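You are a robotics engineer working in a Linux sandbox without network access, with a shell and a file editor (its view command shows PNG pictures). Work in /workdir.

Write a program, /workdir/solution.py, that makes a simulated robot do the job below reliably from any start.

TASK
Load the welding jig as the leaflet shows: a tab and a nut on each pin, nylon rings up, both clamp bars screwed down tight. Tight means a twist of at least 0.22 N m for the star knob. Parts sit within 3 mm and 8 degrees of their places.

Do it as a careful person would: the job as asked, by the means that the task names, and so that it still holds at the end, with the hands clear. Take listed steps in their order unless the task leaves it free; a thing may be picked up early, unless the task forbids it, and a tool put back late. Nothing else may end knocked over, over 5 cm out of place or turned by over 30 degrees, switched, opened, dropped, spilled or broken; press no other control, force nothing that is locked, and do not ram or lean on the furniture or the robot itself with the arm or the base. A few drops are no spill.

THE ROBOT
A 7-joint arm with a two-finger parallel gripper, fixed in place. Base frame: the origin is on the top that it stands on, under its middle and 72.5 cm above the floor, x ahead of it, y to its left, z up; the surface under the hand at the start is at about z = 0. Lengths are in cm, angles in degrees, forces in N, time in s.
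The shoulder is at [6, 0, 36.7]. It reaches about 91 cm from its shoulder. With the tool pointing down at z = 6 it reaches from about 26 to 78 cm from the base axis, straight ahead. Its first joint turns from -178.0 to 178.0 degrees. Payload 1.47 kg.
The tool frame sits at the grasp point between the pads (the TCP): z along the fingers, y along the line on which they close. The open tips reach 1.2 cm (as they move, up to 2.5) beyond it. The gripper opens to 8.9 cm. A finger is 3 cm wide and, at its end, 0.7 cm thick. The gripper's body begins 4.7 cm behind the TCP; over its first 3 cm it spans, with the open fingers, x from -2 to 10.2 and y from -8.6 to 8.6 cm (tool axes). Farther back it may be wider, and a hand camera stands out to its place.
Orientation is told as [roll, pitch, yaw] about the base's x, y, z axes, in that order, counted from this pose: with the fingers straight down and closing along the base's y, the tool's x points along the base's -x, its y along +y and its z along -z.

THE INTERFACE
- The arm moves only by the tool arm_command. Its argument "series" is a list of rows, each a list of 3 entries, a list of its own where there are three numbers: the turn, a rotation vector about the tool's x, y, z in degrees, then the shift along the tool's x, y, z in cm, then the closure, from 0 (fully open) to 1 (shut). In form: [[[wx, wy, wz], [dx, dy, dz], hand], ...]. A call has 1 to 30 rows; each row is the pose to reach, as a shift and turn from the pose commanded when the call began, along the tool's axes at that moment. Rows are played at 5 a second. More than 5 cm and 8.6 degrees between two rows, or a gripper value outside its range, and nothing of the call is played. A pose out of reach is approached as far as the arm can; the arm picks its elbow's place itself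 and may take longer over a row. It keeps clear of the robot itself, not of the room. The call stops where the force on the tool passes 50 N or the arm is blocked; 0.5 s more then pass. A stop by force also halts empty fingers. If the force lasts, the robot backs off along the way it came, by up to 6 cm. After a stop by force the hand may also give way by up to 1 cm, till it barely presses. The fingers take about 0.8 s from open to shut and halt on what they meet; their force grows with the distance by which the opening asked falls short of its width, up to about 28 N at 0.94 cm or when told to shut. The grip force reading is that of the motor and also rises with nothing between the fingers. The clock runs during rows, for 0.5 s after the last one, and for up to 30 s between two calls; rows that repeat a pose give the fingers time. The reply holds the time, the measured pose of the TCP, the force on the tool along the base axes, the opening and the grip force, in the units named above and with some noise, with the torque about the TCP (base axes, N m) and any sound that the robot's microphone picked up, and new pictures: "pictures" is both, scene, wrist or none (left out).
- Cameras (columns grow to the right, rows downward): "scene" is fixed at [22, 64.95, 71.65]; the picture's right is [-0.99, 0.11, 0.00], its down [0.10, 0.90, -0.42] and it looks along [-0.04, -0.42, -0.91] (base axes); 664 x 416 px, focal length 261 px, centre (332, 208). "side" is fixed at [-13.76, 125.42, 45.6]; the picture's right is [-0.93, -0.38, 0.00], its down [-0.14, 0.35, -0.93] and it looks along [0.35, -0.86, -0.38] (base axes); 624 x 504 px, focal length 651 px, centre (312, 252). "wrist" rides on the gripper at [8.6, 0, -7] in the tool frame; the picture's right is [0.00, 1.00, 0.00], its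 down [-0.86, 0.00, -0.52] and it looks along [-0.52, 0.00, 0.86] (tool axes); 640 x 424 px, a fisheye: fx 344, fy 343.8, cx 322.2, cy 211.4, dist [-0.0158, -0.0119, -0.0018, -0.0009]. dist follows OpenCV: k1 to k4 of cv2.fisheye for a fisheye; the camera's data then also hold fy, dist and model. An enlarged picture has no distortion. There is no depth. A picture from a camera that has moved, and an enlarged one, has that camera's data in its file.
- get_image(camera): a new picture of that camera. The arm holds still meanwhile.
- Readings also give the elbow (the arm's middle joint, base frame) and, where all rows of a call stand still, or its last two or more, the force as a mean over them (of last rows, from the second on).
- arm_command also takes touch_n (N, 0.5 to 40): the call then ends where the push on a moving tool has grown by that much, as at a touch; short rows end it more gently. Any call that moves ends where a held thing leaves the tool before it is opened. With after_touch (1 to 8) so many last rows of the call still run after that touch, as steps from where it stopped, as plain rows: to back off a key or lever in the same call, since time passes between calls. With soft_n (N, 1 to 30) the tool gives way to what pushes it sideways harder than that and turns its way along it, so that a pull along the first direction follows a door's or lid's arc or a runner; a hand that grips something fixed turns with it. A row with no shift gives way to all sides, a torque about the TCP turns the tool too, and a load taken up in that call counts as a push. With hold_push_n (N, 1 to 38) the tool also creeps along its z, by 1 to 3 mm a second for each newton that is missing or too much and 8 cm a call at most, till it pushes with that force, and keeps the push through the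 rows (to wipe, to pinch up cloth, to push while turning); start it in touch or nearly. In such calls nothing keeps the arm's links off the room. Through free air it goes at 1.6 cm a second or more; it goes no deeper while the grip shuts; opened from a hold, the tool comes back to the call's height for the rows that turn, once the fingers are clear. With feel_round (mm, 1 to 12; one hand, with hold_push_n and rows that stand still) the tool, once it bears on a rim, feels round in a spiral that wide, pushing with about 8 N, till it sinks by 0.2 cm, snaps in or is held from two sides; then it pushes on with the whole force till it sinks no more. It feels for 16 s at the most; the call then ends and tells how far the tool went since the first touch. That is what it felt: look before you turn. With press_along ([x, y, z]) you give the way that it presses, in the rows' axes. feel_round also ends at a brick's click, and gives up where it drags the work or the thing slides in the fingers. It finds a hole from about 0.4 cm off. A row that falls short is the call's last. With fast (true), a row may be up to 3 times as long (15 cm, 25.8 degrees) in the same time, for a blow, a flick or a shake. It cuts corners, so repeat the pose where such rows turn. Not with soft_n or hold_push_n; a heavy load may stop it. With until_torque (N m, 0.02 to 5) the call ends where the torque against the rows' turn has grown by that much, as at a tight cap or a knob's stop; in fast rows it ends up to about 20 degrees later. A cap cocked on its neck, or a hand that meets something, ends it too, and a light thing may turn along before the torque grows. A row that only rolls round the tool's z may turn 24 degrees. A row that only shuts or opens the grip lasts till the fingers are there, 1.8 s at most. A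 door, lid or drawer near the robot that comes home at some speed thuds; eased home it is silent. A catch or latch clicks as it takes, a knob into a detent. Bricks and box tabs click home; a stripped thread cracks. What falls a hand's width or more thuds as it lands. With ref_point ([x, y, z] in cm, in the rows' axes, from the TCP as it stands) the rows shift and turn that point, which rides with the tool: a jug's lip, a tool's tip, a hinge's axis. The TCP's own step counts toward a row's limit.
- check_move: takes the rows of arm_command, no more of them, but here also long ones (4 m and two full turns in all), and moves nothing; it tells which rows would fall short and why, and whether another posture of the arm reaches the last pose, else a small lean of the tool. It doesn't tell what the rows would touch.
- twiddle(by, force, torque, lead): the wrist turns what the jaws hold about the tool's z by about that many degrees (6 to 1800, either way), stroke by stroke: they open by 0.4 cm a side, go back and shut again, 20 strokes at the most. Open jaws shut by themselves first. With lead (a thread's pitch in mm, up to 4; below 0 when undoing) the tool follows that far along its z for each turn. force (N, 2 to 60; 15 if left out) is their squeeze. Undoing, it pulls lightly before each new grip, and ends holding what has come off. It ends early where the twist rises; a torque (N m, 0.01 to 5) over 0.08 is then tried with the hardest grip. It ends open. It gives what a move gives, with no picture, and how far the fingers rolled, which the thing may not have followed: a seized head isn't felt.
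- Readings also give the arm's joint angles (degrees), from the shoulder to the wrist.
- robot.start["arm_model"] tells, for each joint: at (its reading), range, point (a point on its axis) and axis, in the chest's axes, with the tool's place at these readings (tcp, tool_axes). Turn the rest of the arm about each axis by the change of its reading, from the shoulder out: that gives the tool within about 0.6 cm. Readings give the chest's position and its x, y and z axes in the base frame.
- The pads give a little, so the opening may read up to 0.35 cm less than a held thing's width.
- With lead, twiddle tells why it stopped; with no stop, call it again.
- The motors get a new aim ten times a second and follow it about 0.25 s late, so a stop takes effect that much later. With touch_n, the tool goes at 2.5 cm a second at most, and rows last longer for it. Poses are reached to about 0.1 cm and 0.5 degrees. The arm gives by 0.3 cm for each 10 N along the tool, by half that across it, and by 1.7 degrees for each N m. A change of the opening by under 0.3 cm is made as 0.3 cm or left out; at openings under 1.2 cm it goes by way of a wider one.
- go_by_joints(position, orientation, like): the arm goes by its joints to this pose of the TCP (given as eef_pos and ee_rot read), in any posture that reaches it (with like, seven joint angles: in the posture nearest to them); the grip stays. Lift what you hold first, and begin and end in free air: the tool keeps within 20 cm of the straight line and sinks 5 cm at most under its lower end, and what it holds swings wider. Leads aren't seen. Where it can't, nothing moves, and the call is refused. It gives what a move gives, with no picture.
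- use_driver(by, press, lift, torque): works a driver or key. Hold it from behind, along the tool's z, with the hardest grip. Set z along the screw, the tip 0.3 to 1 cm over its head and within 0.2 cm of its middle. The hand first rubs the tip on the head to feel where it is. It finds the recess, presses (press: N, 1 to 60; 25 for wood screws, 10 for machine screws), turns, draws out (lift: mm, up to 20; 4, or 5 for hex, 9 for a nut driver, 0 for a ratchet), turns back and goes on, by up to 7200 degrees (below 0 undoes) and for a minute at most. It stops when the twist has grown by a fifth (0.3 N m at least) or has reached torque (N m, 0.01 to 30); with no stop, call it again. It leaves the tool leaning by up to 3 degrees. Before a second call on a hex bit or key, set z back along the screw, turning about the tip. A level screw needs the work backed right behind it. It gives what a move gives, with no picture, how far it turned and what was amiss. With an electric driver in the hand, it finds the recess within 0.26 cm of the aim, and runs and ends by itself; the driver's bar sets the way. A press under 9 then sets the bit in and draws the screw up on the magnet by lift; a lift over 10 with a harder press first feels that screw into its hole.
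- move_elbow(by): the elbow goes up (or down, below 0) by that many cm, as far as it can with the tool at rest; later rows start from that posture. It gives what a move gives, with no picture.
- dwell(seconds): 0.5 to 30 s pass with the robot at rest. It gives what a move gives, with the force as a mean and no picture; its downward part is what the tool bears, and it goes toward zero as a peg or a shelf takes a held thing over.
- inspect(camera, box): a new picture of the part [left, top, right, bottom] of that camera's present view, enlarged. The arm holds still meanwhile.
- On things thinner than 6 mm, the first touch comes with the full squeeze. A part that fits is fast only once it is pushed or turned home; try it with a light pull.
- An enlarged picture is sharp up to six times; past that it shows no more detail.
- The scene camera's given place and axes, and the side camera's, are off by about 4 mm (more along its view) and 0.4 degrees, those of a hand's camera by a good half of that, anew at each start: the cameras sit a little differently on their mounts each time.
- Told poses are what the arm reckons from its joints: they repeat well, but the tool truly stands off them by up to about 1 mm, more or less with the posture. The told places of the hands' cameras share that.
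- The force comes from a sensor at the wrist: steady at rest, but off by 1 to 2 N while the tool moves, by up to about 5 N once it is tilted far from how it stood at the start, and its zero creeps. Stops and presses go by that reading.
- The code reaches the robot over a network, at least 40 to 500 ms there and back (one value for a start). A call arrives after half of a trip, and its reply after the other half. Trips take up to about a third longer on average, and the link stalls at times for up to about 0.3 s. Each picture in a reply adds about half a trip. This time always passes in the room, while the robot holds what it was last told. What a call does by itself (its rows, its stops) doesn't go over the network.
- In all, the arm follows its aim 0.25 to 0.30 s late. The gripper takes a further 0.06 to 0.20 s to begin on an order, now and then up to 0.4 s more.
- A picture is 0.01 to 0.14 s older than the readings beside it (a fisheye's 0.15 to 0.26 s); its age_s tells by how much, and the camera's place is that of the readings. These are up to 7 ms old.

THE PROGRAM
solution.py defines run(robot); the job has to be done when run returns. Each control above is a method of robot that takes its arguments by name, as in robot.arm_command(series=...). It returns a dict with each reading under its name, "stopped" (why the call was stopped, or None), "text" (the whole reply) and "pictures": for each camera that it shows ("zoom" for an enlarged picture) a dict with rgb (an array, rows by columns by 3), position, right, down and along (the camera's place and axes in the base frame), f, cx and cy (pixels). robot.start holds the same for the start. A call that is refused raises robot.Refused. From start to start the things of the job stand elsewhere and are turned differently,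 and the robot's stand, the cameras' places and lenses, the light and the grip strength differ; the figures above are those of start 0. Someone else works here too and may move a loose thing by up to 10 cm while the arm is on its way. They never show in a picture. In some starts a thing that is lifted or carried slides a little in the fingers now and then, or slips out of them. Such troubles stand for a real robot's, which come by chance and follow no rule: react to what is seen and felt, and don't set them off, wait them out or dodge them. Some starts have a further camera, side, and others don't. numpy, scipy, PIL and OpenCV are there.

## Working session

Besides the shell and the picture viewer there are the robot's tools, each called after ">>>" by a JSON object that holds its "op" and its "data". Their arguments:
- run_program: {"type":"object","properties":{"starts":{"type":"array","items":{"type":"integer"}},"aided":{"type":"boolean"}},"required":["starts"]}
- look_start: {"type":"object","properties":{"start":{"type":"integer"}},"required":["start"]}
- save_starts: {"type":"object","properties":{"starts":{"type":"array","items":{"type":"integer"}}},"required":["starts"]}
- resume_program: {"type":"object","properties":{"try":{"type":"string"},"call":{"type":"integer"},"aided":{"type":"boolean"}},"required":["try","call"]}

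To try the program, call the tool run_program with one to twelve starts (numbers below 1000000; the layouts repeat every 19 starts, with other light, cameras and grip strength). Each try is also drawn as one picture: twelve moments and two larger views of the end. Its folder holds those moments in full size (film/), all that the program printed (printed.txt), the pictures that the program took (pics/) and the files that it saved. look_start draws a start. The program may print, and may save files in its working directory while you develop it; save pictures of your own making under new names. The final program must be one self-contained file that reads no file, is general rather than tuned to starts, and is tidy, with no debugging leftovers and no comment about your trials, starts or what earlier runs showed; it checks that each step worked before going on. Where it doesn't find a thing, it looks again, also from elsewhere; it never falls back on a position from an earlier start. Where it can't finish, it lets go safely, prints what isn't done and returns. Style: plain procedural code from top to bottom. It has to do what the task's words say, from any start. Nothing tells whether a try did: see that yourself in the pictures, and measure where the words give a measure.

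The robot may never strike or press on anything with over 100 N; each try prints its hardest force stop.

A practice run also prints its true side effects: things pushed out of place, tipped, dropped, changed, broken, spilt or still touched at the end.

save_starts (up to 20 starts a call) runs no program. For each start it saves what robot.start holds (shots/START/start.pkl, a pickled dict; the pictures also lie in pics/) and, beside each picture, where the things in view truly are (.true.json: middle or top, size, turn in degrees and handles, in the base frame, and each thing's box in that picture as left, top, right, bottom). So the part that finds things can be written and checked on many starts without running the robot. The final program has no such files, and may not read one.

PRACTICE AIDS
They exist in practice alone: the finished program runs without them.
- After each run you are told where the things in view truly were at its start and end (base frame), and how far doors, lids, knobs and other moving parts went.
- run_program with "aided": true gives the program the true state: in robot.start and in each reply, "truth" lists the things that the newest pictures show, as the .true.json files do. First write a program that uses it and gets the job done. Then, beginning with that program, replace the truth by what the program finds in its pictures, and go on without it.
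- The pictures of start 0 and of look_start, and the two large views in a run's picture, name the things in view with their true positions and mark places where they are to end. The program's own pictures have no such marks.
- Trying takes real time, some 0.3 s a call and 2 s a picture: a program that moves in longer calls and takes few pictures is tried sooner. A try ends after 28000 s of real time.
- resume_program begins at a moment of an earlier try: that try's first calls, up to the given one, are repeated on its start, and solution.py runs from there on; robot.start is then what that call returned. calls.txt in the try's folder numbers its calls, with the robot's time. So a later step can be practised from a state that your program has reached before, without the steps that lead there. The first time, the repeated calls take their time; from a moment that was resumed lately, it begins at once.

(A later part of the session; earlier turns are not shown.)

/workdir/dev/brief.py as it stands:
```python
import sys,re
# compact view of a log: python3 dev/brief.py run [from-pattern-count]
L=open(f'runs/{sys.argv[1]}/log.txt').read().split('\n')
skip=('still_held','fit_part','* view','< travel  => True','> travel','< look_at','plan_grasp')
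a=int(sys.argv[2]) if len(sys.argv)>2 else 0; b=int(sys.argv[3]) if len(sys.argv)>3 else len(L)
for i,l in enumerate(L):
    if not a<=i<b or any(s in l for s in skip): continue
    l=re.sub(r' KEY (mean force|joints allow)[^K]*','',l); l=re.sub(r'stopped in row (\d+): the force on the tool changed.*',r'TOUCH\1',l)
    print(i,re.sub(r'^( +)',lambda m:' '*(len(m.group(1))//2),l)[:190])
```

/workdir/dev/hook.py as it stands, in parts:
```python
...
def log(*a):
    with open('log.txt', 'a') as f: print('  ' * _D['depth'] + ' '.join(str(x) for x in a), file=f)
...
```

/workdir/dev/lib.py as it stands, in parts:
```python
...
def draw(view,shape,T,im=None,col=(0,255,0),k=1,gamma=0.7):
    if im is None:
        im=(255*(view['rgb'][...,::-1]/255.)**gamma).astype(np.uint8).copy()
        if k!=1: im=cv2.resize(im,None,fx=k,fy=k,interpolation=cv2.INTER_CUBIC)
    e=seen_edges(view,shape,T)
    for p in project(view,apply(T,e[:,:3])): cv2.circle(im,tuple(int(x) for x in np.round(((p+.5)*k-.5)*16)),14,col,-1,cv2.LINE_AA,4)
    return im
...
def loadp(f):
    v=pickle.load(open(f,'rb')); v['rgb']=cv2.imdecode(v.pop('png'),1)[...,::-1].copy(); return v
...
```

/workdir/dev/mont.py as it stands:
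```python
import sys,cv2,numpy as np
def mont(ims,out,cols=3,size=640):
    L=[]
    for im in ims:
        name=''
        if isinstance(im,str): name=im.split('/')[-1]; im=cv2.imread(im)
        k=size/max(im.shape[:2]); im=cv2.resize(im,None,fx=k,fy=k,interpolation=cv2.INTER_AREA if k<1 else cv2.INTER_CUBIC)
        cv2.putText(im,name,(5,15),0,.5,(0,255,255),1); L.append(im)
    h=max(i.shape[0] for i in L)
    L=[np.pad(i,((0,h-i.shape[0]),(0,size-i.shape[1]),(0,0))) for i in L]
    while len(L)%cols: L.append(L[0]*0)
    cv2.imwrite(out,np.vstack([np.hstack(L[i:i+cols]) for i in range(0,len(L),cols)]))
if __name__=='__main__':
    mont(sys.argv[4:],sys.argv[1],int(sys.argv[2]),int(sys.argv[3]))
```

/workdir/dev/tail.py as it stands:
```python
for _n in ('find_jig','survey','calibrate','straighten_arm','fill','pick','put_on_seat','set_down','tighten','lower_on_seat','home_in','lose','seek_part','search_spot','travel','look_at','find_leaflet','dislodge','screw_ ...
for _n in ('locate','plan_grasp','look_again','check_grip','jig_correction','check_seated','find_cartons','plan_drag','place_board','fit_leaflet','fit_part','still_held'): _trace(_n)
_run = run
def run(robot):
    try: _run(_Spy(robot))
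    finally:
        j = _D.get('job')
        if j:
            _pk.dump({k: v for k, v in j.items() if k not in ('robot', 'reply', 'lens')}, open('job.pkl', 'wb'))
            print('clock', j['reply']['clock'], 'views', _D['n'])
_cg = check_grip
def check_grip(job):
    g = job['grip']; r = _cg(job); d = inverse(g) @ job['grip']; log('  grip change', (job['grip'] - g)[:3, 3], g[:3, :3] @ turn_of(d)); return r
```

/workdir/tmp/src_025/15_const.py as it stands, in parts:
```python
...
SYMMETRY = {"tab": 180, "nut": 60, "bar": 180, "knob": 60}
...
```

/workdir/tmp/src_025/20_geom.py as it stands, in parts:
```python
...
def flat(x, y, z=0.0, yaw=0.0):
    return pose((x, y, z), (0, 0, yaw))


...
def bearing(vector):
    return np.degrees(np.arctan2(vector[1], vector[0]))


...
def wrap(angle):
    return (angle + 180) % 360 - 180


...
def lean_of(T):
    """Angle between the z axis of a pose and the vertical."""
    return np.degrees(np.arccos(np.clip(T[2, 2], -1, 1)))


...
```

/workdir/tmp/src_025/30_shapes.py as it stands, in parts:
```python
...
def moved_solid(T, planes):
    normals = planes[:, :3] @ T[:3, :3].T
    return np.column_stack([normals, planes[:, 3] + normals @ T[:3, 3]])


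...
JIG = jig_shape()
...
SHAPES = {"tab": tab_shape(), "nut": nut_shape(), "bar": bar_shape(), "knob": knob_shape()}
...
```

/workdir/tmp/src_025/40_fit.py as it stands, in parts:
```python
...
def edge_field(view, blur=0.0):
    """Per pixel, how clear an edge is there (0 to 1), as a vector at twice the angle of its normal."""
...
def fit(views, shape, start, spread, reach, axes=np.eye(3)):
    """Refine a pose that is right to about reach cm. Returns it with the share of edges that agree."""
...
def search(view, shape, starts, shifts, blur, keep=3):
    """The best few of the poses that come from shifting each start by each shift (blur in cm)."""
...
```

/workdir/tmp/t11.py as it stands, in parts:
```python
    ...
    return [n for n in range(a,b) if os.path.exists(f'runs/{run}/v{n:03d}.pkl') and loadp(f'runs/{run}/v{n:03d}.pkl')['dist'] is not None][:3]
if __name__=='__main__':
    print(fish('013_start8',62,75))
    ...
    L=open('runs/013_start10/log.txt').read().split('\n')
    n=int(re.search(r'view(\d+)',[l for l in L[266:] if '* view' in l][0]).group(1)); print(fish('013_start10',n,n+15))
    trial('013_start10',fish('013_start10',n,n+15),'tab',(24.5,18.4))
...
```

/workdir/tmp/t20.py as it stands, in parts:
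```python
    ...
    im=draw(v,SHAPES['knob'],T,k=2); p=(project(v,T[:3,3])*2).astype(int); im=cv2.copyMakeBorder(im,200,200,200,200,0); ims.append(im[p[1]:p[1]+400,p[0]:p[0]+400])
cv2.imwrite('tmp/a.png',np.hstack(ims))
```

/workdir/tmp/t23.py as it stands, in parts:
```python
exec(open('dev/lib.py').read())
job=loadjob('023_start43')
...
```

```bash
cd /workdir; grep -c "no room for the strokes" runs/0[12]*/log.txt | grep -v ':0'; echo total twiddle: $(cat runs/01[5-9]*/log.txt runs/02*/log.txt | grep -c 'fingers rolled'); grep -n "passed its limit" runs/0[12]*/log.txt | cut -c1-150; grep 'fingers rolled' runs/025_start53/log.txt runs/025_start5[0-2]/log.txt | sed -E 's/F \[[^J]*J/J/' | cut -c1-230; python3 dev/brief.py 025_start48 765 | grep -E 'locate|search_spot kn|straighten|check_seated' | cut -c1-230
```

```text
runs/016_start14/log.txt:2
runs/025_start53/log.txt:1
total twiddle: 199
runs/015_start13/log.txt:847:    . t754 [42.60 4.51 6.99 | az 32.8 lean 28.2] w0.00 F [0.3, -0.1, 0.0] M [0.05, 0.02, -0.01] J [-37, 45, 50, 121, -46,
runs/018_start29/log.txt:3174:      . t3926 [27.75 22.58 12.63 | az 39.7 lean 2.0] w1.88 F [-2.2, -2.4, 15.5] M [-0.12, 0.03, 0.02] J [1, -4, 46, 161,
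runs/018_start29/log.txt:3183:      . t3930 [30.13 22.11 10.72 | az 38.2 lean 0.9] w1.41 F [1.1, 1.3, 0.8] M [-0.16, -0.09, -0.01] J [-2, 5, 42, 157, 
runs/020_start29/log.txt:899:    . t1008 [26.03 13.03 5.18 | az 93.0 lean 0.2] w0.00 F [-2.9, -6.0, 20.3] M [-0.26, -0.08, 0.02] J [131, -29, -121, 16
runs/025_start50/log.txt:521:    . t392 [18.96 -6.32 3.39 | az -55.0 lean 39.9] w2.81 F [-0.2, 0.2, -0.3] M [-0.01, 0.0, 0.01] J [13, 33, -41, 154, 48
runs/025_start53/log.txt:    . t506 [26.50 47.55 8.95 | az -23.3 lean 0.7] w5.21 J [75, 32, -8, 116, 9, 32, 83]  g0 KEY fingers rolled: 720.0 KEY strokes: 5
runs/025_start53/log.txt:    . t557 [26.54 47.50 8.69 | az -23.7 lean 0.7] w5.21 J [68, 31, -1, 117, 3, 30, 87]  g0 KEY fingers rolled: 720.0 KEY strokes: 6
runs/025_start53/log.txt:    . t612 [26.56 47.48 8.49 | az -23.8 lean 0.9] w5.21 J [66, 32, 0, 117, 1, 30, 88]  g0 KEY fingers rolled: 720.0 KEY strokes: 6
runs/025_start53/log.txt:    . t625 [26.54 47.52 8.47 | az -58.2 lean 0.7] w5.21 J [73, 32, -6, 117, 8, 30, 118] the twist at the wrist rose to the torque asked for g0 KEY fingers rolled: 20.0 KEY strokes: 2
runs/025_start53/log.txt:    . t713 [26.53 30.50 8.92 | az -34.7 lean 0.5] w5.21 J [60, 13, -3, 150, 4, 16, 87]  g0 KEY fingers rolled: 720.0 KEY strokes: 5
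runs/025_start53/log.txt:    . t744 [26.62 30.53 8.89 | az -161.1 lean 0.1] w3.56 J [125, 31, -60, 145, 58, 32, 175] the arm has no room for the strokes g28 KEY fingers rolled: 101.0 KEY strokes: 8
runs/025_start53/log.txt:    . t813 [26.56 30.53 8.67 | az -34.5 lean 0.6] w5.21 J [68, 14, -10, 149, 9, 17, 83]  g0 KEY fingers rolled: 720.0 KEY strokes: 5
runs/025_start53/log.txt:    . t871 [26.60 30.56 8.47 | az 10.2 lean 1.1] w5.21 J [49, 14, 6, 148, -4, 18, 49] the twist at the wrist rose to the torque asked for g0 KEY fingers rolled: 660.0 KEY strokes: 7
runs/025_start50/log.txt:    . t512 [55.92 25.37 8.78 | az -63.9 lean 0.6] w5.21 J [45, 39, -19, 106, 21, 37, 76]  g0 KEY fingers rolled: 720.0 KEY strokes: 5
runs/025_start50/log.txt:    . t566 [55.90 25.33 8.61 | az -63.8 lean 0.4] w5.21 J [40, 38, -14, 106, 15, 36, 80]  g0 KEY fingers rolled: 720.0 KEY strokes: 6
runs/025_start50/log.txt:    . t620 [55.90 25.38 8.51 | az -64.4 lean 0.6] w5.21 J [38, 38, -12, 106, 13, 35, 82]  g0 KEY fingers rolled: 720.0 KEY strokes: 6
runs/025_start50/log.txt:    . t633 [55.92 25.39 8.48 | az -90.4 lean 0.5] w5.32 J [43, 39, -17, 106, 18, 36, 104] the twist at the wrist rose to the torque asked for g0 KEY fingers rolled: 10.0 KEY strokes: 2
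runs/025_start50/log.txt:    . t715 [43.87 13.30 8.98 | az -70.5 lean 1.0] w5.21 J [40, 17, -18, 143, 17, 19, 76]  g0 KEY fingers rolled: 720.0 KEY strokes: 5
runs/025_start50/log.txt:    . t769 [43.84 13.26 8.74 | az -70.7 lean 1.4] w5.21 J [38, 17, -16, 143, 17, 18, 77]  g0 KEY fingers rolled: 720.0 KEY strokes: 6
runs/025_start50/log.txt:    . t822 [43.83 13.29 8.45 | az -71.2 lean 1.7] w5.21 J [38, 18, -16, 143, 18, 17, 76]  g0 KEY fingers rolled: 720.0 KEY strokes: 6
runs/025_start50/log.txt:    . t837 [43.81 13.31 8.43 | az -69.4 lean 2.1] w5.21 J [37, 18, -15, 144, 18, 17, 74] the twist at the wrist rose to the torque asked for g0 KEY fingers rolled: 40.0 KEY strokes: 2
runs/025_start51/log.txt:    . t473 [55.98 18.24 8.76 | az -70.2 lean 0.8] w5.21 J [26, 33, -6, 114, 7, 31, 85]  g0 KEY fingers rolled: 720.0 KEY strokes: 5
runs/025_start51/log.txt:    . t526 [55.95 18.32 8.70 | az -70.8 lean 0.7] w5.21 J [30, 34, -10, 114, 12, 32, 82]  g0 KEY fingers rolled: 720.0 KEY strokes: 6
runs/025_start51/log.txt:    . t579 [55.93 18.24 8.45 | az -71.6 lean 1.2] w5.21 J [32, 34, -12, 114, 14, 31, 82]  g0 KEY fingers rolled: 720.0 KEY strokes: 6
runs/025_start51/log.txt:    . t593 [55.89 18.29 8.43 | az -44.2 lean 1.6] w5.21 J [27, 33, -7, 115, 8, 29, 58] the twist at the wrist rose to the torque asked for g0 KEY fingers rolled: 26.0 KEY strokes: 2
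runs/025_start51/log.txt:    . t676 [43.92 6.28 8.84 | az -80.6 lean 0.4] w5.21 J [32, 16, -19, 146, 17, 19, 76]  g0 KEY fingers rolled: 720.0 KEY strokes: 5
runs/025_start51/log.txt:    . t729 [43.93 6.32 8.61 | az -80.5 lean 0.3] w5.21 J [31, 16, -19, 146, 17, 18, 76]  g0 KEY fingers rolled: 720.0 KEY strokes: 6
runs/025_start51/log.txt:    . t782 [43.92 6.29 8.40 | az -81.2 lean 0.6] w5.21 J [30, 17, -18, 146, 17, 17, 77]  g0 KEY fingers rolled: 720.0 KEY strokes: 6
runs/025_start51/log.txt:    . t798 [43.96 6.28 8.38 | az -169.8 lean 0.7] w5.21 J [48, 20, -34, 145, 34, 20, 153] the twist at the wrist rose to the torque asked for g0 KEY fingers rolled: 70.0 KEY strokes: 3
runs/025_start52/log.txt:    . t671 [27.29 26.52 8.82 | az -38.5 lean 0.4] w5.20 J [61, 10, -8, 155, 4, 15, 87]  g0 KEY fingers rolled: 720.0 KEY strokes: 5
runs/025_start52/log.txt:    . t723 [27.28 26.58 8.61 | az -39.0 lean 0.6] w5.20 J [59, 10, -6, 154, 2, 15, 88]  g0 KEY fingers rolled: 720.0 KEY strokes: 6
runs/025_start52/log.txt:    . t776 [27.33 26.51 8.35 | az -39.2 lean 1.5] w5.20 J [61, 11, -8, 154, 2, 15, 89]  g0 KEY fingers rolled: 720.0 KEY strokes: 6
runs/025_start52/log.txt:    . t789 [27.31 26.52 8.33 | az -65.1 lean 1.6] w5.20 J [65, 11, -12, 154, 5, 15, 113] the twist at the wrist rose to the torque asked for g0 KEY fingers rolled: 10.0 KEY strokes: 2
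runs/025_start52/log.txt:    . t872 [44.28 26.55 8.63 | az -56.0 lean 0.2] w5.20 J [48, 26, -12, 129, 12, 25, 81]  g0 KEY fingers rolled: 720.0 KEY strokes: 5
runs/025_start52/log.txt:    . t924 [44.17 26.63 8.33 | az -55.8 lean 0.5] w5.20 J [50, 26, -14, 129, 14, 25, 80]  g0 KEY fingers rolled: 720.0 KEY strokes: 6
runs/025_start52/log.txt:    . t977 [44.30 26.61 8.04 | az -56.0 lean 0.7] w5.20 J [49, 26, -13, 129, 14, 24, 80]  g0 KEY fingers rolled: 720.0 KEY strokes: 6
runs/025_start52/log.txt:    . t990 [44.25 26.55 8.05 | az -81.3 lean 0.9] w5.20 J [54, 27, -18, 129, 19, 24, 102] the twist at the wrist rose to the torque asked for g0 KEY fingers rolled: 10.0 KEY strokes: 2
769  - check_seated <knob [26.61 22.14 6.82 | az 109.7 lean 0.5]> [26.47 22.38 6.85 | az -90.2 lean 0.0] => False 
772    > search_spot knob [26.47 22.38  0.  ] 4 0
792     - locate knob (view90, view91, view92) [26.47 22.38  2.  ] 4 => ((0.24, [27.01 22.18 6.97 | az 83.0 lean 100.0]), (0.19, [23.05 25.68 3.68 | az 1.6 lean 81.9]), (0.19, [23.05 25.68 3.68 
794    > search_spot knob [27.01 22.18  6.97] 2 0
814     - locate knob (view93, view94, view95) [27.01 22.18  2.  ] 2 => ((0.20, [27.72 22.66 6.45 | az 107.3 lean 91.9]), (0.17, [27.06 22.06 4.98 | az 57.4 lean 3.8]), (0.17, [27.12 22.39 5.21 
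816    > search_spot knob [26.47 22.38  0.  ] 11 0
836     - locate knob (view96, view97, view98) [26.47 22.38  2.  ] 11 => ((0.53, [26.44 22.22 6.70 | az 49.6 lean 3.4]), (0.53, [26.44 22.22 6.70 | az 49.5 lean 3.4]), (0.53, [26.44 22.22 6.70 |
838    > search_spot knob [26.44 22.22  6.7 ] 2 0
858     - locate knob (view99, view100, view101) [26.44 22.22  2.  ] 2 => ((0.17, [26.49 22.78 4.99 | az 33.7 lean 11.8]), (0.16, [26.98 22.32 4.85 | az 2.8 lean 3.8]), (0.16, [27.17 24.09 7.02 
860    > search_spot knob [22.63 25.72  1.45] 2 0
880     - locate knob (view102, view103, view104) [22.63 25.72  2.  ] 2 => ((0.32, [22.23 23.80 5.51 | az -90.2 lean 66.6]), (0.30, [23.78 26.19 4.47 | az 171.8 lean 64.0]), (0.23, [23.92 25.08 
882    > search_spot knob [24.43 25.89  0.  ] 6 0
902     - locate knob (view105, view106, view107) [24.43 25.89  2.  ] 6 => ((0.46, [26.53 22.24 6.70 | az 49.4 lean 3.3]), (0.45, [26.53 22.24 6.70 | az 49.4 lean 3.3]), (0.37, [26.62 22.30 6.62
904    > search_spot knob [26.53 22.24  6.7 ] 2 0
924     - locate knob (view108, view109, view110) [26.53 22.24  2.  ] 2 => ((0.16, [28.63 21.86 5.82 | az -106.5 lean 87.7]), (0.15, [27.22 24.23 7.00 | az -26.4 lean 60.1]), (0.14, [26.92 22.49
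926    > search_spot knob [24.39 13.89  0.  ] 6 0
946     - locate knob (view111, view112, view113) [24.39 13.89  2.  ] 6 => ((0.24, [25.02 12.78 3.56 | az 8.7 lean 63.9]), (0.24, [25.02 12.78 3.56 | az 8.7 lean 63.9]), (0.22, [25.85 11.97 5.54
948    > search_spot knob [25.02 12.78  3.56] 2 0
968     - locate knob (view114, view115, view116) [25.02 12.78  2.  ] 2 => ((0.15, [23.34 10.77 4.35 | az 177.1 lean 98.0]), (0.13, [25.78 13.05 4.74 | az -4.3 lean 59.2]), (0.13, [25.78 13.05 4
970    > search_spot knob [26.53 38.38  0.  ] 11 0
990     - locate knob (view117, view118, view119) [26.53 38.38  2.  ] 11 => ((0.18, [24.45 28.01 4.15 | az 178.8 lean 97.0]), (0.18, [24.45 28.01 4.15 | az 178.8 lean 97.0])) (15.6s)
992    > search_spot knob [42.47 22.32  0.  ] 11 0
```

```bash
cd /workdir; cat > tmp/t24.py <<'E'
exec(open('dev/lib.py').read())
import re
def vec(s): return [float(x) for x in s]
def cases(run):
    L=open(f'runs/{run}/log.txt').read().split('\n')
    for i,l in enumerate(L):
        m=re.search(r'check_seated <(\w+) \[(\S+) (\S+) (\S+) .*?> \[(\S+) (\S+) (\S+) \| az (\S+) lean.*=> (\w+)',l)
        if m:
            vid=int(re.search(r'view(\d+)',L[i-1]).group(1))
            yield i,m.group(1),vec(m.groups()[1:4]),flat(*vec(m.groups()[4:8])),m.group(9),loadp(f'runs/{run}/v{vid:03d}.pkl')
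if __name__=='__main__':
  ims=[]
  for run in sys.argv[1:]:
    for i,kind,rel,seat,ok,view in cases(run):
        if ok=='True' and len(sys.argv)<4: continue
        shape=SHAPES[kind]; edge_field(view)
        view['blocks']=view['blocks']+[moved_solid(view['jig'],p) for p in JIG['solids']]
        turns = range(0, 60, 5) if SYMMETRY[kind] == 60 else range(-8, 9, 2)
        heights = np.arange(-1, 2.4, 0.06)[:, None] * (0, 0, 1)
        likely = search(view, shape, [seat @ flat(0, 0, 0, turn) for turn in turns], heights, 0.06)
        fits = [fit([view], shape, T, [0.08, 0.08, 0.3, 2, 2, 4], 0.15) for T in likely]
        print(run,i,kind,ok,np.array(rel)-seat[:3,3],[(np.round((T-seat)[:3,3],2).tolist(),round(lean_of(T),1),round(wrap((bearing(T[:3,0])-bearing(seat[:3,0]))*6)/6),round(q,2)) for T,q in fits])
        ims.append(cv2.resize(draw(view,shape,fits[0][0]),(450,450)))
  cv2.imwrite('tmp/a.png',np.hstack(ims[:4]))
E
python3 tmp/t24.py 025_start48 025_start52; grep -c 'check_seated.*False' runs/01[5-7]*/log.txt runs/023*/log.txt | grep -v ':0'
```

```text
025_start48 360 nut False [ 0.16 -0.08 -0.06] [([0.01, -0.02, -0.28], np.float64(2.3), -24, 0.32), ([0.0, -0.04, -0.29], np.float64(2.0), -14, 0.35), ([-0.03, -0.1, -0.49], np.float64(3.0), -10, 0.4)]
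025_start48 536 nut False [-0.07 -0.17 -0.19] [([0.11, -0.09, -0.09], np.float64(7.1), 2, 0.63), ([0.11, -0.09, -0.1], np.float64(7.1), 2, 0.63), ([0.06, -0.03, -0.07], np.float64(4.7), 15, 0.36)]
025_start48 769 knob False [ 0.14 -0.24 -0.03] [([0.05, -0.02, 0.63], np.float64(1.9), -9, 0.26), ([-0.02, -0.01, -0.03], np.float64(0.3), -6, 0.27), ([0.04, -0.01, -0.07], np.float64(0.6), 2, 0.27)]
025_start52 652 nut False [-0.02  0.21  0.07] [([-0.08, -0.03, -0.72], np.float64(5.6), -11, 0.43), ([-0.09, -0.03, -0.75], np.float64(7.2), 2, 0.5), ([-0.02, 0.04, -0.13], np.float64(9.1), 8, 0.48)]
runs/016_start16/log.txt:1
runs/017_start15/log.txt:1
```

View /workdir/tmp/a.png

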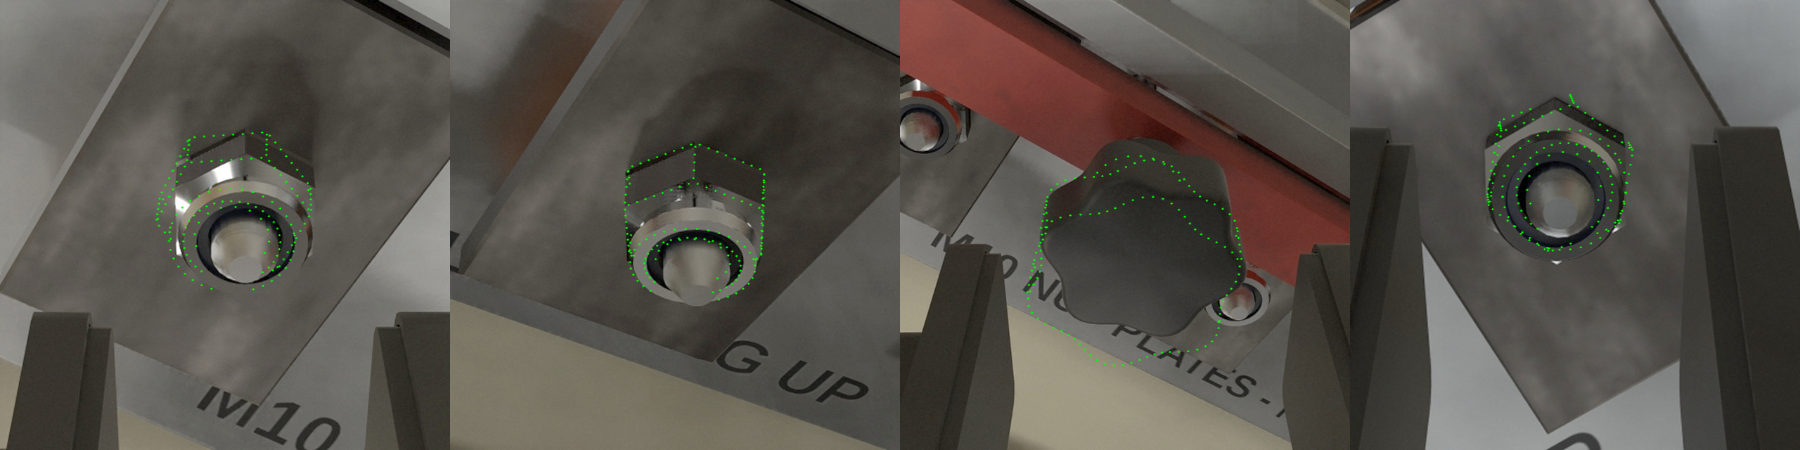

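```bash
cd /workdir; grep -B3 -A4 'no room for the strokes' runs/016_start14/log.txt | sed -E 's/F \[[^J]*J/J/' | cut -c1-200; python3 dev/brief.py 025_start52 196 270 | sed -E 's/M \[[^J]*J/J/' | cut -c1-170; python3 dev/brief.py 025_start52 520 562 | sed -E 's/M \[[^J]*J/J/' | cut -c1-170
```

```text
    < travel  => True 
    . t411 [27.55 26.53 9.07 | az 30.5 lean 0.2] w5.02 J [-16, 22, 58, 151, -51, 24, 57]  g0
    . t462 [27.61 26.57 8.84 | az 29.8 lean 1.0] w5.21 J [13, 12, 32, 153, -20, 17, 35]  g0 KEY fingers rolled: 720.0 KEY strokes: 6
    . t518 [27.59 26.58 8.62 | az -169.5 lean 0.7] w3.57 J [126, 32, -65, 148, 63, 33, 175] the arm has no room for the strokes g28 KEY fingers rolled: 532.0 KEY strokes: 11
    . t520 [27.63 26.57 8.75 | az -169.5 lean 0.7] w3.61 J [126, 32, -65, 149, 62, 33, 175]  g0 KEY out of reach, approached as far as the arm can: row 1 (row 1: the arm would meet the robot's body; s
  < screw_down  => False 
  > screw_down <knob [27.59 26.57 6.39 | az 1.1 lean 1.1]>
    > travel [27.58 26.58 12.62 | az -169.5 lean 0.0] ([27.58 26.58 8.62 | az -169.5 lean 0.0])
--
    < travel  => True 
    . t549 [27.47 26.61 8.61 | az -169.2 lean 0.4] w5.02 J [56, 10, -4, 154, 3, 15, -142]  g0
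    . t591 [27.54 26.55 8.38 | az 10.3 lean 0.8] w5.21 J [59, 11, -7, 155, 8, 13, 33]  g0 KEY fingers rolled: 720.0 KEY strokes: 5
    . t621 [27.59 26.58 8.40 | az -170.8 lean 0.2] w3.57 J [125, 32, -64, 149, 64, 32, 176] the arm has no room for the strokes g28 KEY fingers rolled: 160.0 KEY strokes: 8
    . t622 [27.59 26.57 8.38 | az -170.8 lean 0.2] w3.61 J [125, 32, -64, 149, 64, 32, 176]  g0 KEY out of reach, approached as far as the arm can: row 1 (row 1: the arm would meet the robot's body; s
  < screw_down  => False 
  > screw_down <knob [27.59 26.57 6.17 | az 1.1 lean 1.1]>
    > travel [27.58 26.58 12.40 | az -170.8 lean 0.0] ([27.58 26.58 8.40 | az -170.8 lean 0.0])
196    . t136 [31.20 24.27 8.60 | az -89.9 lean 10.1] w4.00 F [-0.6, -0.1, -0.7] J [-4, 15, 39, 158, -12, 4, 135]  g28
200   - check_grip  => True 
201    grip change [-0.17  0.06 -0.  ] [ 0.23 -0.06  0.63]
203   - jig_correction [31.17 24.61 3.10 | az 90.0 lean 0.0] => [-0.03 -0.01 0.05 | az 0.0 lean 0.0] 
204   > lower_on_seat [31.14 24.54 3.15 | az -90.0 lean 0.0]
205    > home_in [31.25 23.98 5.15 | az -89.5 lean 9.9] (3.10, 2.80, 2.55)
206     . t137 [31.26 24.05 8.20 | az -89.4 lean 9.6] w4.00 F [-0.5, -0.4, -1.0] J [-2, 15, 36, 157, -13, 4, 136]  g28
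207     . t138 [31.22 23.95 7.96 | az -89.5 lean 10.1] w4.00 F [-0.8, -0.4, -1.2] J [-3, 16, 37, 157, -13, 4, 135]  g28
208     . t140 [31.30 24.00 7.76 | az -89.5 lean 9.6] w4.00 F [-0.6, 0.0, -1.4] J [1, 16, 33, 157, -14, 3, 136]  g28
209    < home_in  => 0.05 
210    . t144 [31.25 24.03 5.67 | az -89.4 lean 9.6] w4.00 F [-0.2, 0.4, -1.0] J [11, 20, 22, 156, -16, 0, 138] TOUCH20
211   < lower_on_seat  => 0.52 
212   . t146 [31.31 23.99 8.63 | az -89.6 lean 10.1] w4.00 F [-0.4, -0.3, -0.8] J [-5, 15, 40, 158, -11, 5, 134]  g28
214    . t147 [31.30 24.00 8.61 | az -89.6 lean 10.1] w4.00 F [-0.5, -0.3, -0.7] J [-5, 15, 40, 158, -11, 5, 134]  g28
218   - check_grip  => True 
219    grip change [ 0.03 -0.01 -0.01] [0.15 0.03 0.04]
221   - jig_correction [31.17 24.61 3.10 | az 90.0 lean 0.0] => [-0.02 -0.02 0.05 | az 0.0 lean 0.0] 
222   > lower_on_seat [31.15 24.53 3.15 | az -90.0 lean 0.0]
223    > home_in [31.26 24.01 5.15 | az -89.5 lean 9.9] (3.10, 2.80, 2.55)
224     . t148 [31.29 24.01 8.20 | az -89.6 lean 10.1] w4.00 F [-0.6, -0.4, -0.8] J [-3, 16, 37, 158, -12, 4, 135]  g28
225     . t149 [31.22 24.00 7.97 | az -89.7 lean 9.7] w4.00 F [-0.1, -0.4, -0.9] J [-2, 16, 36, 157, -13, 4, 135]  g28
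226     . t150 [31.24 24.01 7.68 | az -89.1 lean 10.1] w4.00 F [-0.3, -0.3, -0.6] J [0, 17, 34, 157, -14, 3, 135]  g28
227    < home_in  => 0.02 
228    . t155 [31.30 24.04 5.61 | az -89.6 lean 10.1] w4.00 F [-0.3, 1.0, 0.0] J [9, 21, 24, 156, -15, -1, 136] TOUCH20
229   < lower_on_seat  => 0.46 
230   . t157 [31.24 24.02 8.66 | az -89.6 lean 10.1] w4.00 F [-0.4, -0.5, -1.4] J [-5, 15, 40, 158, -10, 5, 133]  g28
232    . t158 [31.24 24.04 8.63 | az -89.6 lean 9.6] w4.00 F [-0.4, -0.4, -1.0] J [-4, 14, 39, 158, -11, 5, 134]  g28
236   - check_grip  => True 
237    grip change [0.02 0.   0.01] [0.05 0.15 0.03]
239   - jig_correction [31.17 24.61 3.10 | az 90.0 lean 0.0] => [-0.02 -0.02 0.03 | az 0.0 lean 0.0] 
240   > lower_on_seat [31.15 24.53 3.13 | az -90.0 lean 0.0]
241    > home_in [31.27 24.01 5.14 | az -89.4 lean 10.0] (3.10, 2.80, 2.55)
242     . t160 [31.26 24.03 8.23 | az -89.6 lean 9.6] w4.00 F [-0.3, -0.1, -1.4] J [-1, 15, 36, 157, -12, 4, 135]  g28
243     . t160 [31.26 24.00 7.95 | az -89.1 lean 10.3] w4.00 F [0.0, -0.8, -1.0] J [-3, 16, 37, 157, -12, 4, 133]  g28
244     . t162 [31.24 23.99 7.71 | az -89.5 lean 10.3] w4.00 F [-0.5, -0.4, -0.8] J [0, 16, 34, 158, -12, 2, 134]  g28
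245    < home_in  => 0.04 
246    . t166 [31.28 24.02 5.63 | az -89.5 lean 9.8] w4.00 F [-0.1, -0.3, 0.2] J [10, 21, 23, 156, -14, 0, 136] TOUCH20
247   < lower_on_seat  => 0.49 
248   . t168 [31.29 24.00 8.61 | az -89.5 lean 9.8] w4.00 F [-0.3, 0.0, -1.0] J [-3, 14, 39, 158, -9, 5, 133]  g28
250    . t169 [31.33 24.04 8.65 | az -89.6 lean 10.4] w4.00 F [-0.1, -0.4, -1.1] J [-5, 15, 41, 158, -8, 5, 131]  g28
254   - check_grip  => True 
255    grip change [-0.02  0.02 -0.  ] [-0.01 -0.02  0.  ]
257   - jig_correction [31.17 24.61 3.10 | az 90.0 lean 0.0] => [-0.04 -0.00 0.06 | az 0.0 lean 0.0] 
258   > lower_on_seat [31.13 24.55 3.16 | az -90.0 lean 0.0]
259    > home_in [31.26 24.01 5.16 | az -89.4 lean 10.0] (3.10, 2.80, 2.55)
260     . t171 [31.28 23.96 8.22 | az -89.6 lean 9.8] w4.00 F [-0.2, -0.3, -0.8] J [-2, 15, 37, 157, -10, 5, 133]  g28
261     . t172 [31.27 24.07 7.99 | az -89.5 lean 10.3] w4.00 F [-0.3, -0.7, -1.1] J [-1, 16, 35, 158, -10, 3, 133]  g28
262     . t173 [31.28 23.98 7.67 | az -89.0 lean 9.8] w4.00 F [-0.3, -0.4, -0.9] J [1, 16, 33, 157, -11, 3, 133]  g28
263    < home_in  => 0.04 
264    . t177 [31.22 24.02 5.67 | az -89.5 lean 9.7] w4.00 F [-0.7, -0.3, -1.0] J [10, 20, 24, 156, -13, 0, 135] TOUCH21
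265   < lower_on_seat  => 0.51 
266   . t179 [31.25 23.99 8.64 | az -89.6 lean 10.2] w4.00 F [-0.4, -0.4, -1.3] J [-5, 15, 41, 158, -8, 5, 131]  g28
267  < put_on_seat  => False (2.3s)
268  > set_down [31.17 24.61 3.10 | az 90.0 lean 0.0]
521   . t368 [71.37 19.23 6.54 | az -3.1 lean 0.1] w3.17 F [-0.3, -0.2, 0.1] J [-1, 68, 32, 62, -35, 58, 35]  g0
522   . t370 [71.36 19.27 4.62 | az -3.1 lean 0.1] w3.17 F [-0.4, -0.2, 0.5] J [-2, 70, 33, 60, -37, 58, 35]  g0
523   . t371 [71.41 19.20 2.61 | az -3.6 lean 0.1] w3.17 F [-0.5, -0.2, -0.1] J [-1, 73, 32, 59, -38, 57, 35]  g0
524   . t373 [71.42 19.19 2.61 | az -3.6 lean 0.1] w1.63 F [-0.4, -0.2, 0.3] J [-1, 73, 32, 59, -38, 56, 35]  g28
525   . t375 [71.42 19.23 6.66 | az -3.1 lean 0.0] w1.63 F [-0.1, 0.0, -0.4] J [-2, 68, 33, 62, -36, 59, 35]  g27
527  < pick  => True 
528  > put_on_seat [40.17 24.61 4.00 | az 0.0 lean 0.0]
529  < put_on_seat  => False 
530  > set_down [40.17 24.61 4.00 | az 0.0 lean 0.0]
533    . t379 [60.70 22.11 6.55 | az 22.1 lean 0.1] w1.63 F [-0.5, -0.1, -0.1] J [-10, 54, 39, 94, -44, 47, 26]  g28
536   . t381 [60.79 22.08 4.11 | az 22.1 lean 0.1] w1.63 F [0.2, 0.0, 0.1] J [-9, 57, 37, 93, -45, 45, 26]  g28
537   . t384 [60.75 22.13 2.68 | az 22.1 lean 0.1] w1.63 F [-0.5, -0.1, 0.6] J [-8, 58, 35, 92, -46, 44, 27] TOUCH13
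539   . t385 [60.75 22.13 2.68 | az 22.1 lean 0.1] w3.07 F [-0.6, -0.1, 0.3] J [-8, 58, 35, 92, -46, 44, 27]  g0
540   . t388 [60.73 22.10 7.64 | az 22.1 lean 0.1] w3.07 F [-0.4, -0.2, 0.2] J [-10, 52, 38, 95, -42, 47, 25]  g0
541  < set_down  => True 
542  > pick <nut [60.71 22.15 0.60 | az 22.5 lean 0.0]> [40.17 24.61 4.00 | az 0.0 lean 0.0]
545    . t390 [60.65 22.13 6.67 | az 22.1 lean 0.3] w3.07 F [-0.3, 0.2, 0.0] J [-10, 53, 38, 95, -42, 46, 25]  g0
549   - look_again <nut [60.71 22.15 0.60 | az 22.5 lean 0.0]> => True 
551   . t391 [60.66 22.13 6.68 | az 22.1 lean 0.3] w3.07 F [-0.3, 0.0, -0.1] J [-10, 53, 38, 95, -42, 46, 25]  g0
552   . t393 [60.67 22.16 4.68 | az 22.1 lean 0.4] w3.07 F [0.1, -0.1, 0.6] J [-8, 56, 36, 94, -43, 44, 25]  g0
553   . t395 [60.64 22.14 2.59 | az 22.1 lean 0.1] w3.07 F [-0.3, -0.2, 0.2] J [-7, 58, 34, 93, -45, 43, 26]  g0
554   . t396 [60.63 22.13 2.59 | az 22.1 lean 0.1] w1.63 F [-0.4, -0.2, 0.2] J [-7, 58, 34, 93, -45, 43, 26]  g28
555   . t399 [60.70 22.16 6.61 | az 22.1 lean 0.1] w1.63 F [0.0, -0.2, -0.3] J [-9, 54, 38, 94, -43, 47, 25]  g28
557  < pick  => True 
558  > put_on_seat [40.17 24.61 4.00 | az 0.0 lean 0.0]
559  < put_on_seat  => False 
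560  > set_down [40.17 24.61 4.00 | az 0.0 lean 0.0]
```

```bash
cd /workdir && ls && wc -l src/* && cat dev/build.sh && cat src/10_head* src/15_const*
```

```text
dev
lst.py
pics
runs
sheet.py
shots
solution.py
src
start0
tmp
   14 src/10_head.py
   47 src/15_const.py
  105 src/20_geom.py
  167 src/30_shapes.py
  131 src/40_fit.py
  161 src/50_find.py
  126 src/60_arm.py
  231 src/70_move.py
   69 src/75_jig.py
  163 src/78_survey.py
  200 src/80_plan.py
  284 src/85_act.py
   40 src/90_run.py
 1738 total
#!/bin/sh
cd /workdir
if [ "$1" = final ]; then cat src/*.py > solution.py; else cat src/*.py dev/hook.py dev/tail.py $1 > solution.py; fi
python3 -c "import ast;ast.parse(open('solution.py').read())" && wc -l solution.py
"""Load the welding jig: four tabs, four nuts, two clamp bars, two star knobs.

Lengths are in cm and angles in degrees. A pose is a 4 x 4 matrix in the base
frame. Things are found in pictures of the hand camera, and are located by
fitting the edges of their shapes.
"""
import functools
import itertools

import cv2
import numpy as np
from scipy import ndimage
from scipy.spatial.transform import Rotation

# The jig, in its own frame: x along the row of pins, y toward the fence, z up from the bench.
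PINS = (-12.5, -4.5, 4.5, 12.5)
STUDS = (-8.5, 8.5)
STUD_Y, STUD_RADIUS, STUD_TOP = 2.05, 0.385, 5.9
PIN_RADIUS, PIN_TOP = 0.385, 5.0
PAD, PAD_TOP = (1.38, 2.87), 2.8
PLATE, PLATE_TOP = (16.9, -5.45, 5.9), 1.6
FENCE, FENCE_TOP = (15.0, 3.0, 4.17), 3.7
SCREW = (0.48, 1.73)

LEAFLET_SLOPE = 60.0
CARTON_TOP = 10.0
RISER_TOP, BOARD_TOP = 2.0, 0.8
SYMMETRY = {"tab": 180, "nut": 60, "bar": 180, "knob": 60}
HALF_SIZE = {"tab": (2.9, 2.0, 0.3), "nut": (0.95, 0.82, 0.6), "bar": (5.5, 0.9, 0.7), "knob": (1.8, 1.8, 1.35)}
NEEDED = {"tab": 4, "bar": 2, "knob": 2, "nut": 4}
SEAT_HEIGHT = {"tab": 3.1, "nut": 4.0, "bar": 4.1, "knob": 6.85}
FENCE_GAP = {"tab": 0.06, "nut": 0, "bar": 0.02, "knob": 0}
KNOB_TRAVEL, THREAD_PITCH_MM, TIGHTENING_TORQUE = 0.7, 1.25, 0.4
STAR_HEIGHT, HUB_HEIGHT, HUB_WIDTH = 0.8, -1.0, 1.77
DEPTHS = {"tab": (0.6, 0.18), "nut": (0.45, 0.2), "bar": (0.25, -0.12), "knob": (1.0, 0.5, 0.3)}
LEANS = {"tab": ((0, 15, -15, 30, -30, 50, -50), (0, 15, -15, 30, -30, 50, -50, 70, -70, 90)),
         "bar": ((0, 8, -8, 16, -16, 25, -25), (0, 30, 60, 90, 120, 150))}
TILTS = (0, 10, -10, 20, -20, 30, -28, -35, -40, 40, 50, 58)
SKEWS = {"tab": (0,), "nut": (0, 15, -15), "bar": (0, 15, -15, 28, -28), "knob": (0,)}
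ROLLS = {"tab": (0,), "nut": (0, 8, -8), "bar": (0, 12, -12, 20, -20, 30, -30), "knob": (0, 12, -12, 20, -20)}
OFFSETS = {"tab": (0, 0.8, -0.8, 1.5, -1.5, 2.4, -2.4), "nut": (0, 0.7, -0.7), "bar": (0, 1, -1, 2.5, -2.5, 4, -4), "knob": (0, 0.7, -0.7)}
SET_DOWN_TURNS = [(tilt, 0) for tilt in range(-40, 61, 2)] + [(0, 45), (0, -45)]
REGRASP_COST, HOPELESS_COST = 35, 600
GOOD_FIT, CLOSE_FIT, FAIR_FIT, FAINT_FIT = 0.5, 0.45, 0.4, 0.2
LIFT, DRAG, DRAW_BACK = 4.0, 4.0, 3.0
FISHEYE_RIM = 335
SAFE_HEIGHT = 33.0

# The robot.
SHOULDER = np.array([6.0, 0.0, 36.7])
WRIST_LENGTH = 24.7
FOREARM_RADIUS = 6.5
EASY_FOLD = 166
EASY_REACH = (22, 68)
JOINT_RESERVE = np.array([6, 3, 5, 0.5, 8, 5, 12])
TOOL_DOWN = np.diag([-1.0, 1.0, -1.0])
FULL_OPENING = 8.92
TRAVEL_MARGIN, NEAREST_LOOK = 1.0, 17.5
BUMP_FORCE = 12
```

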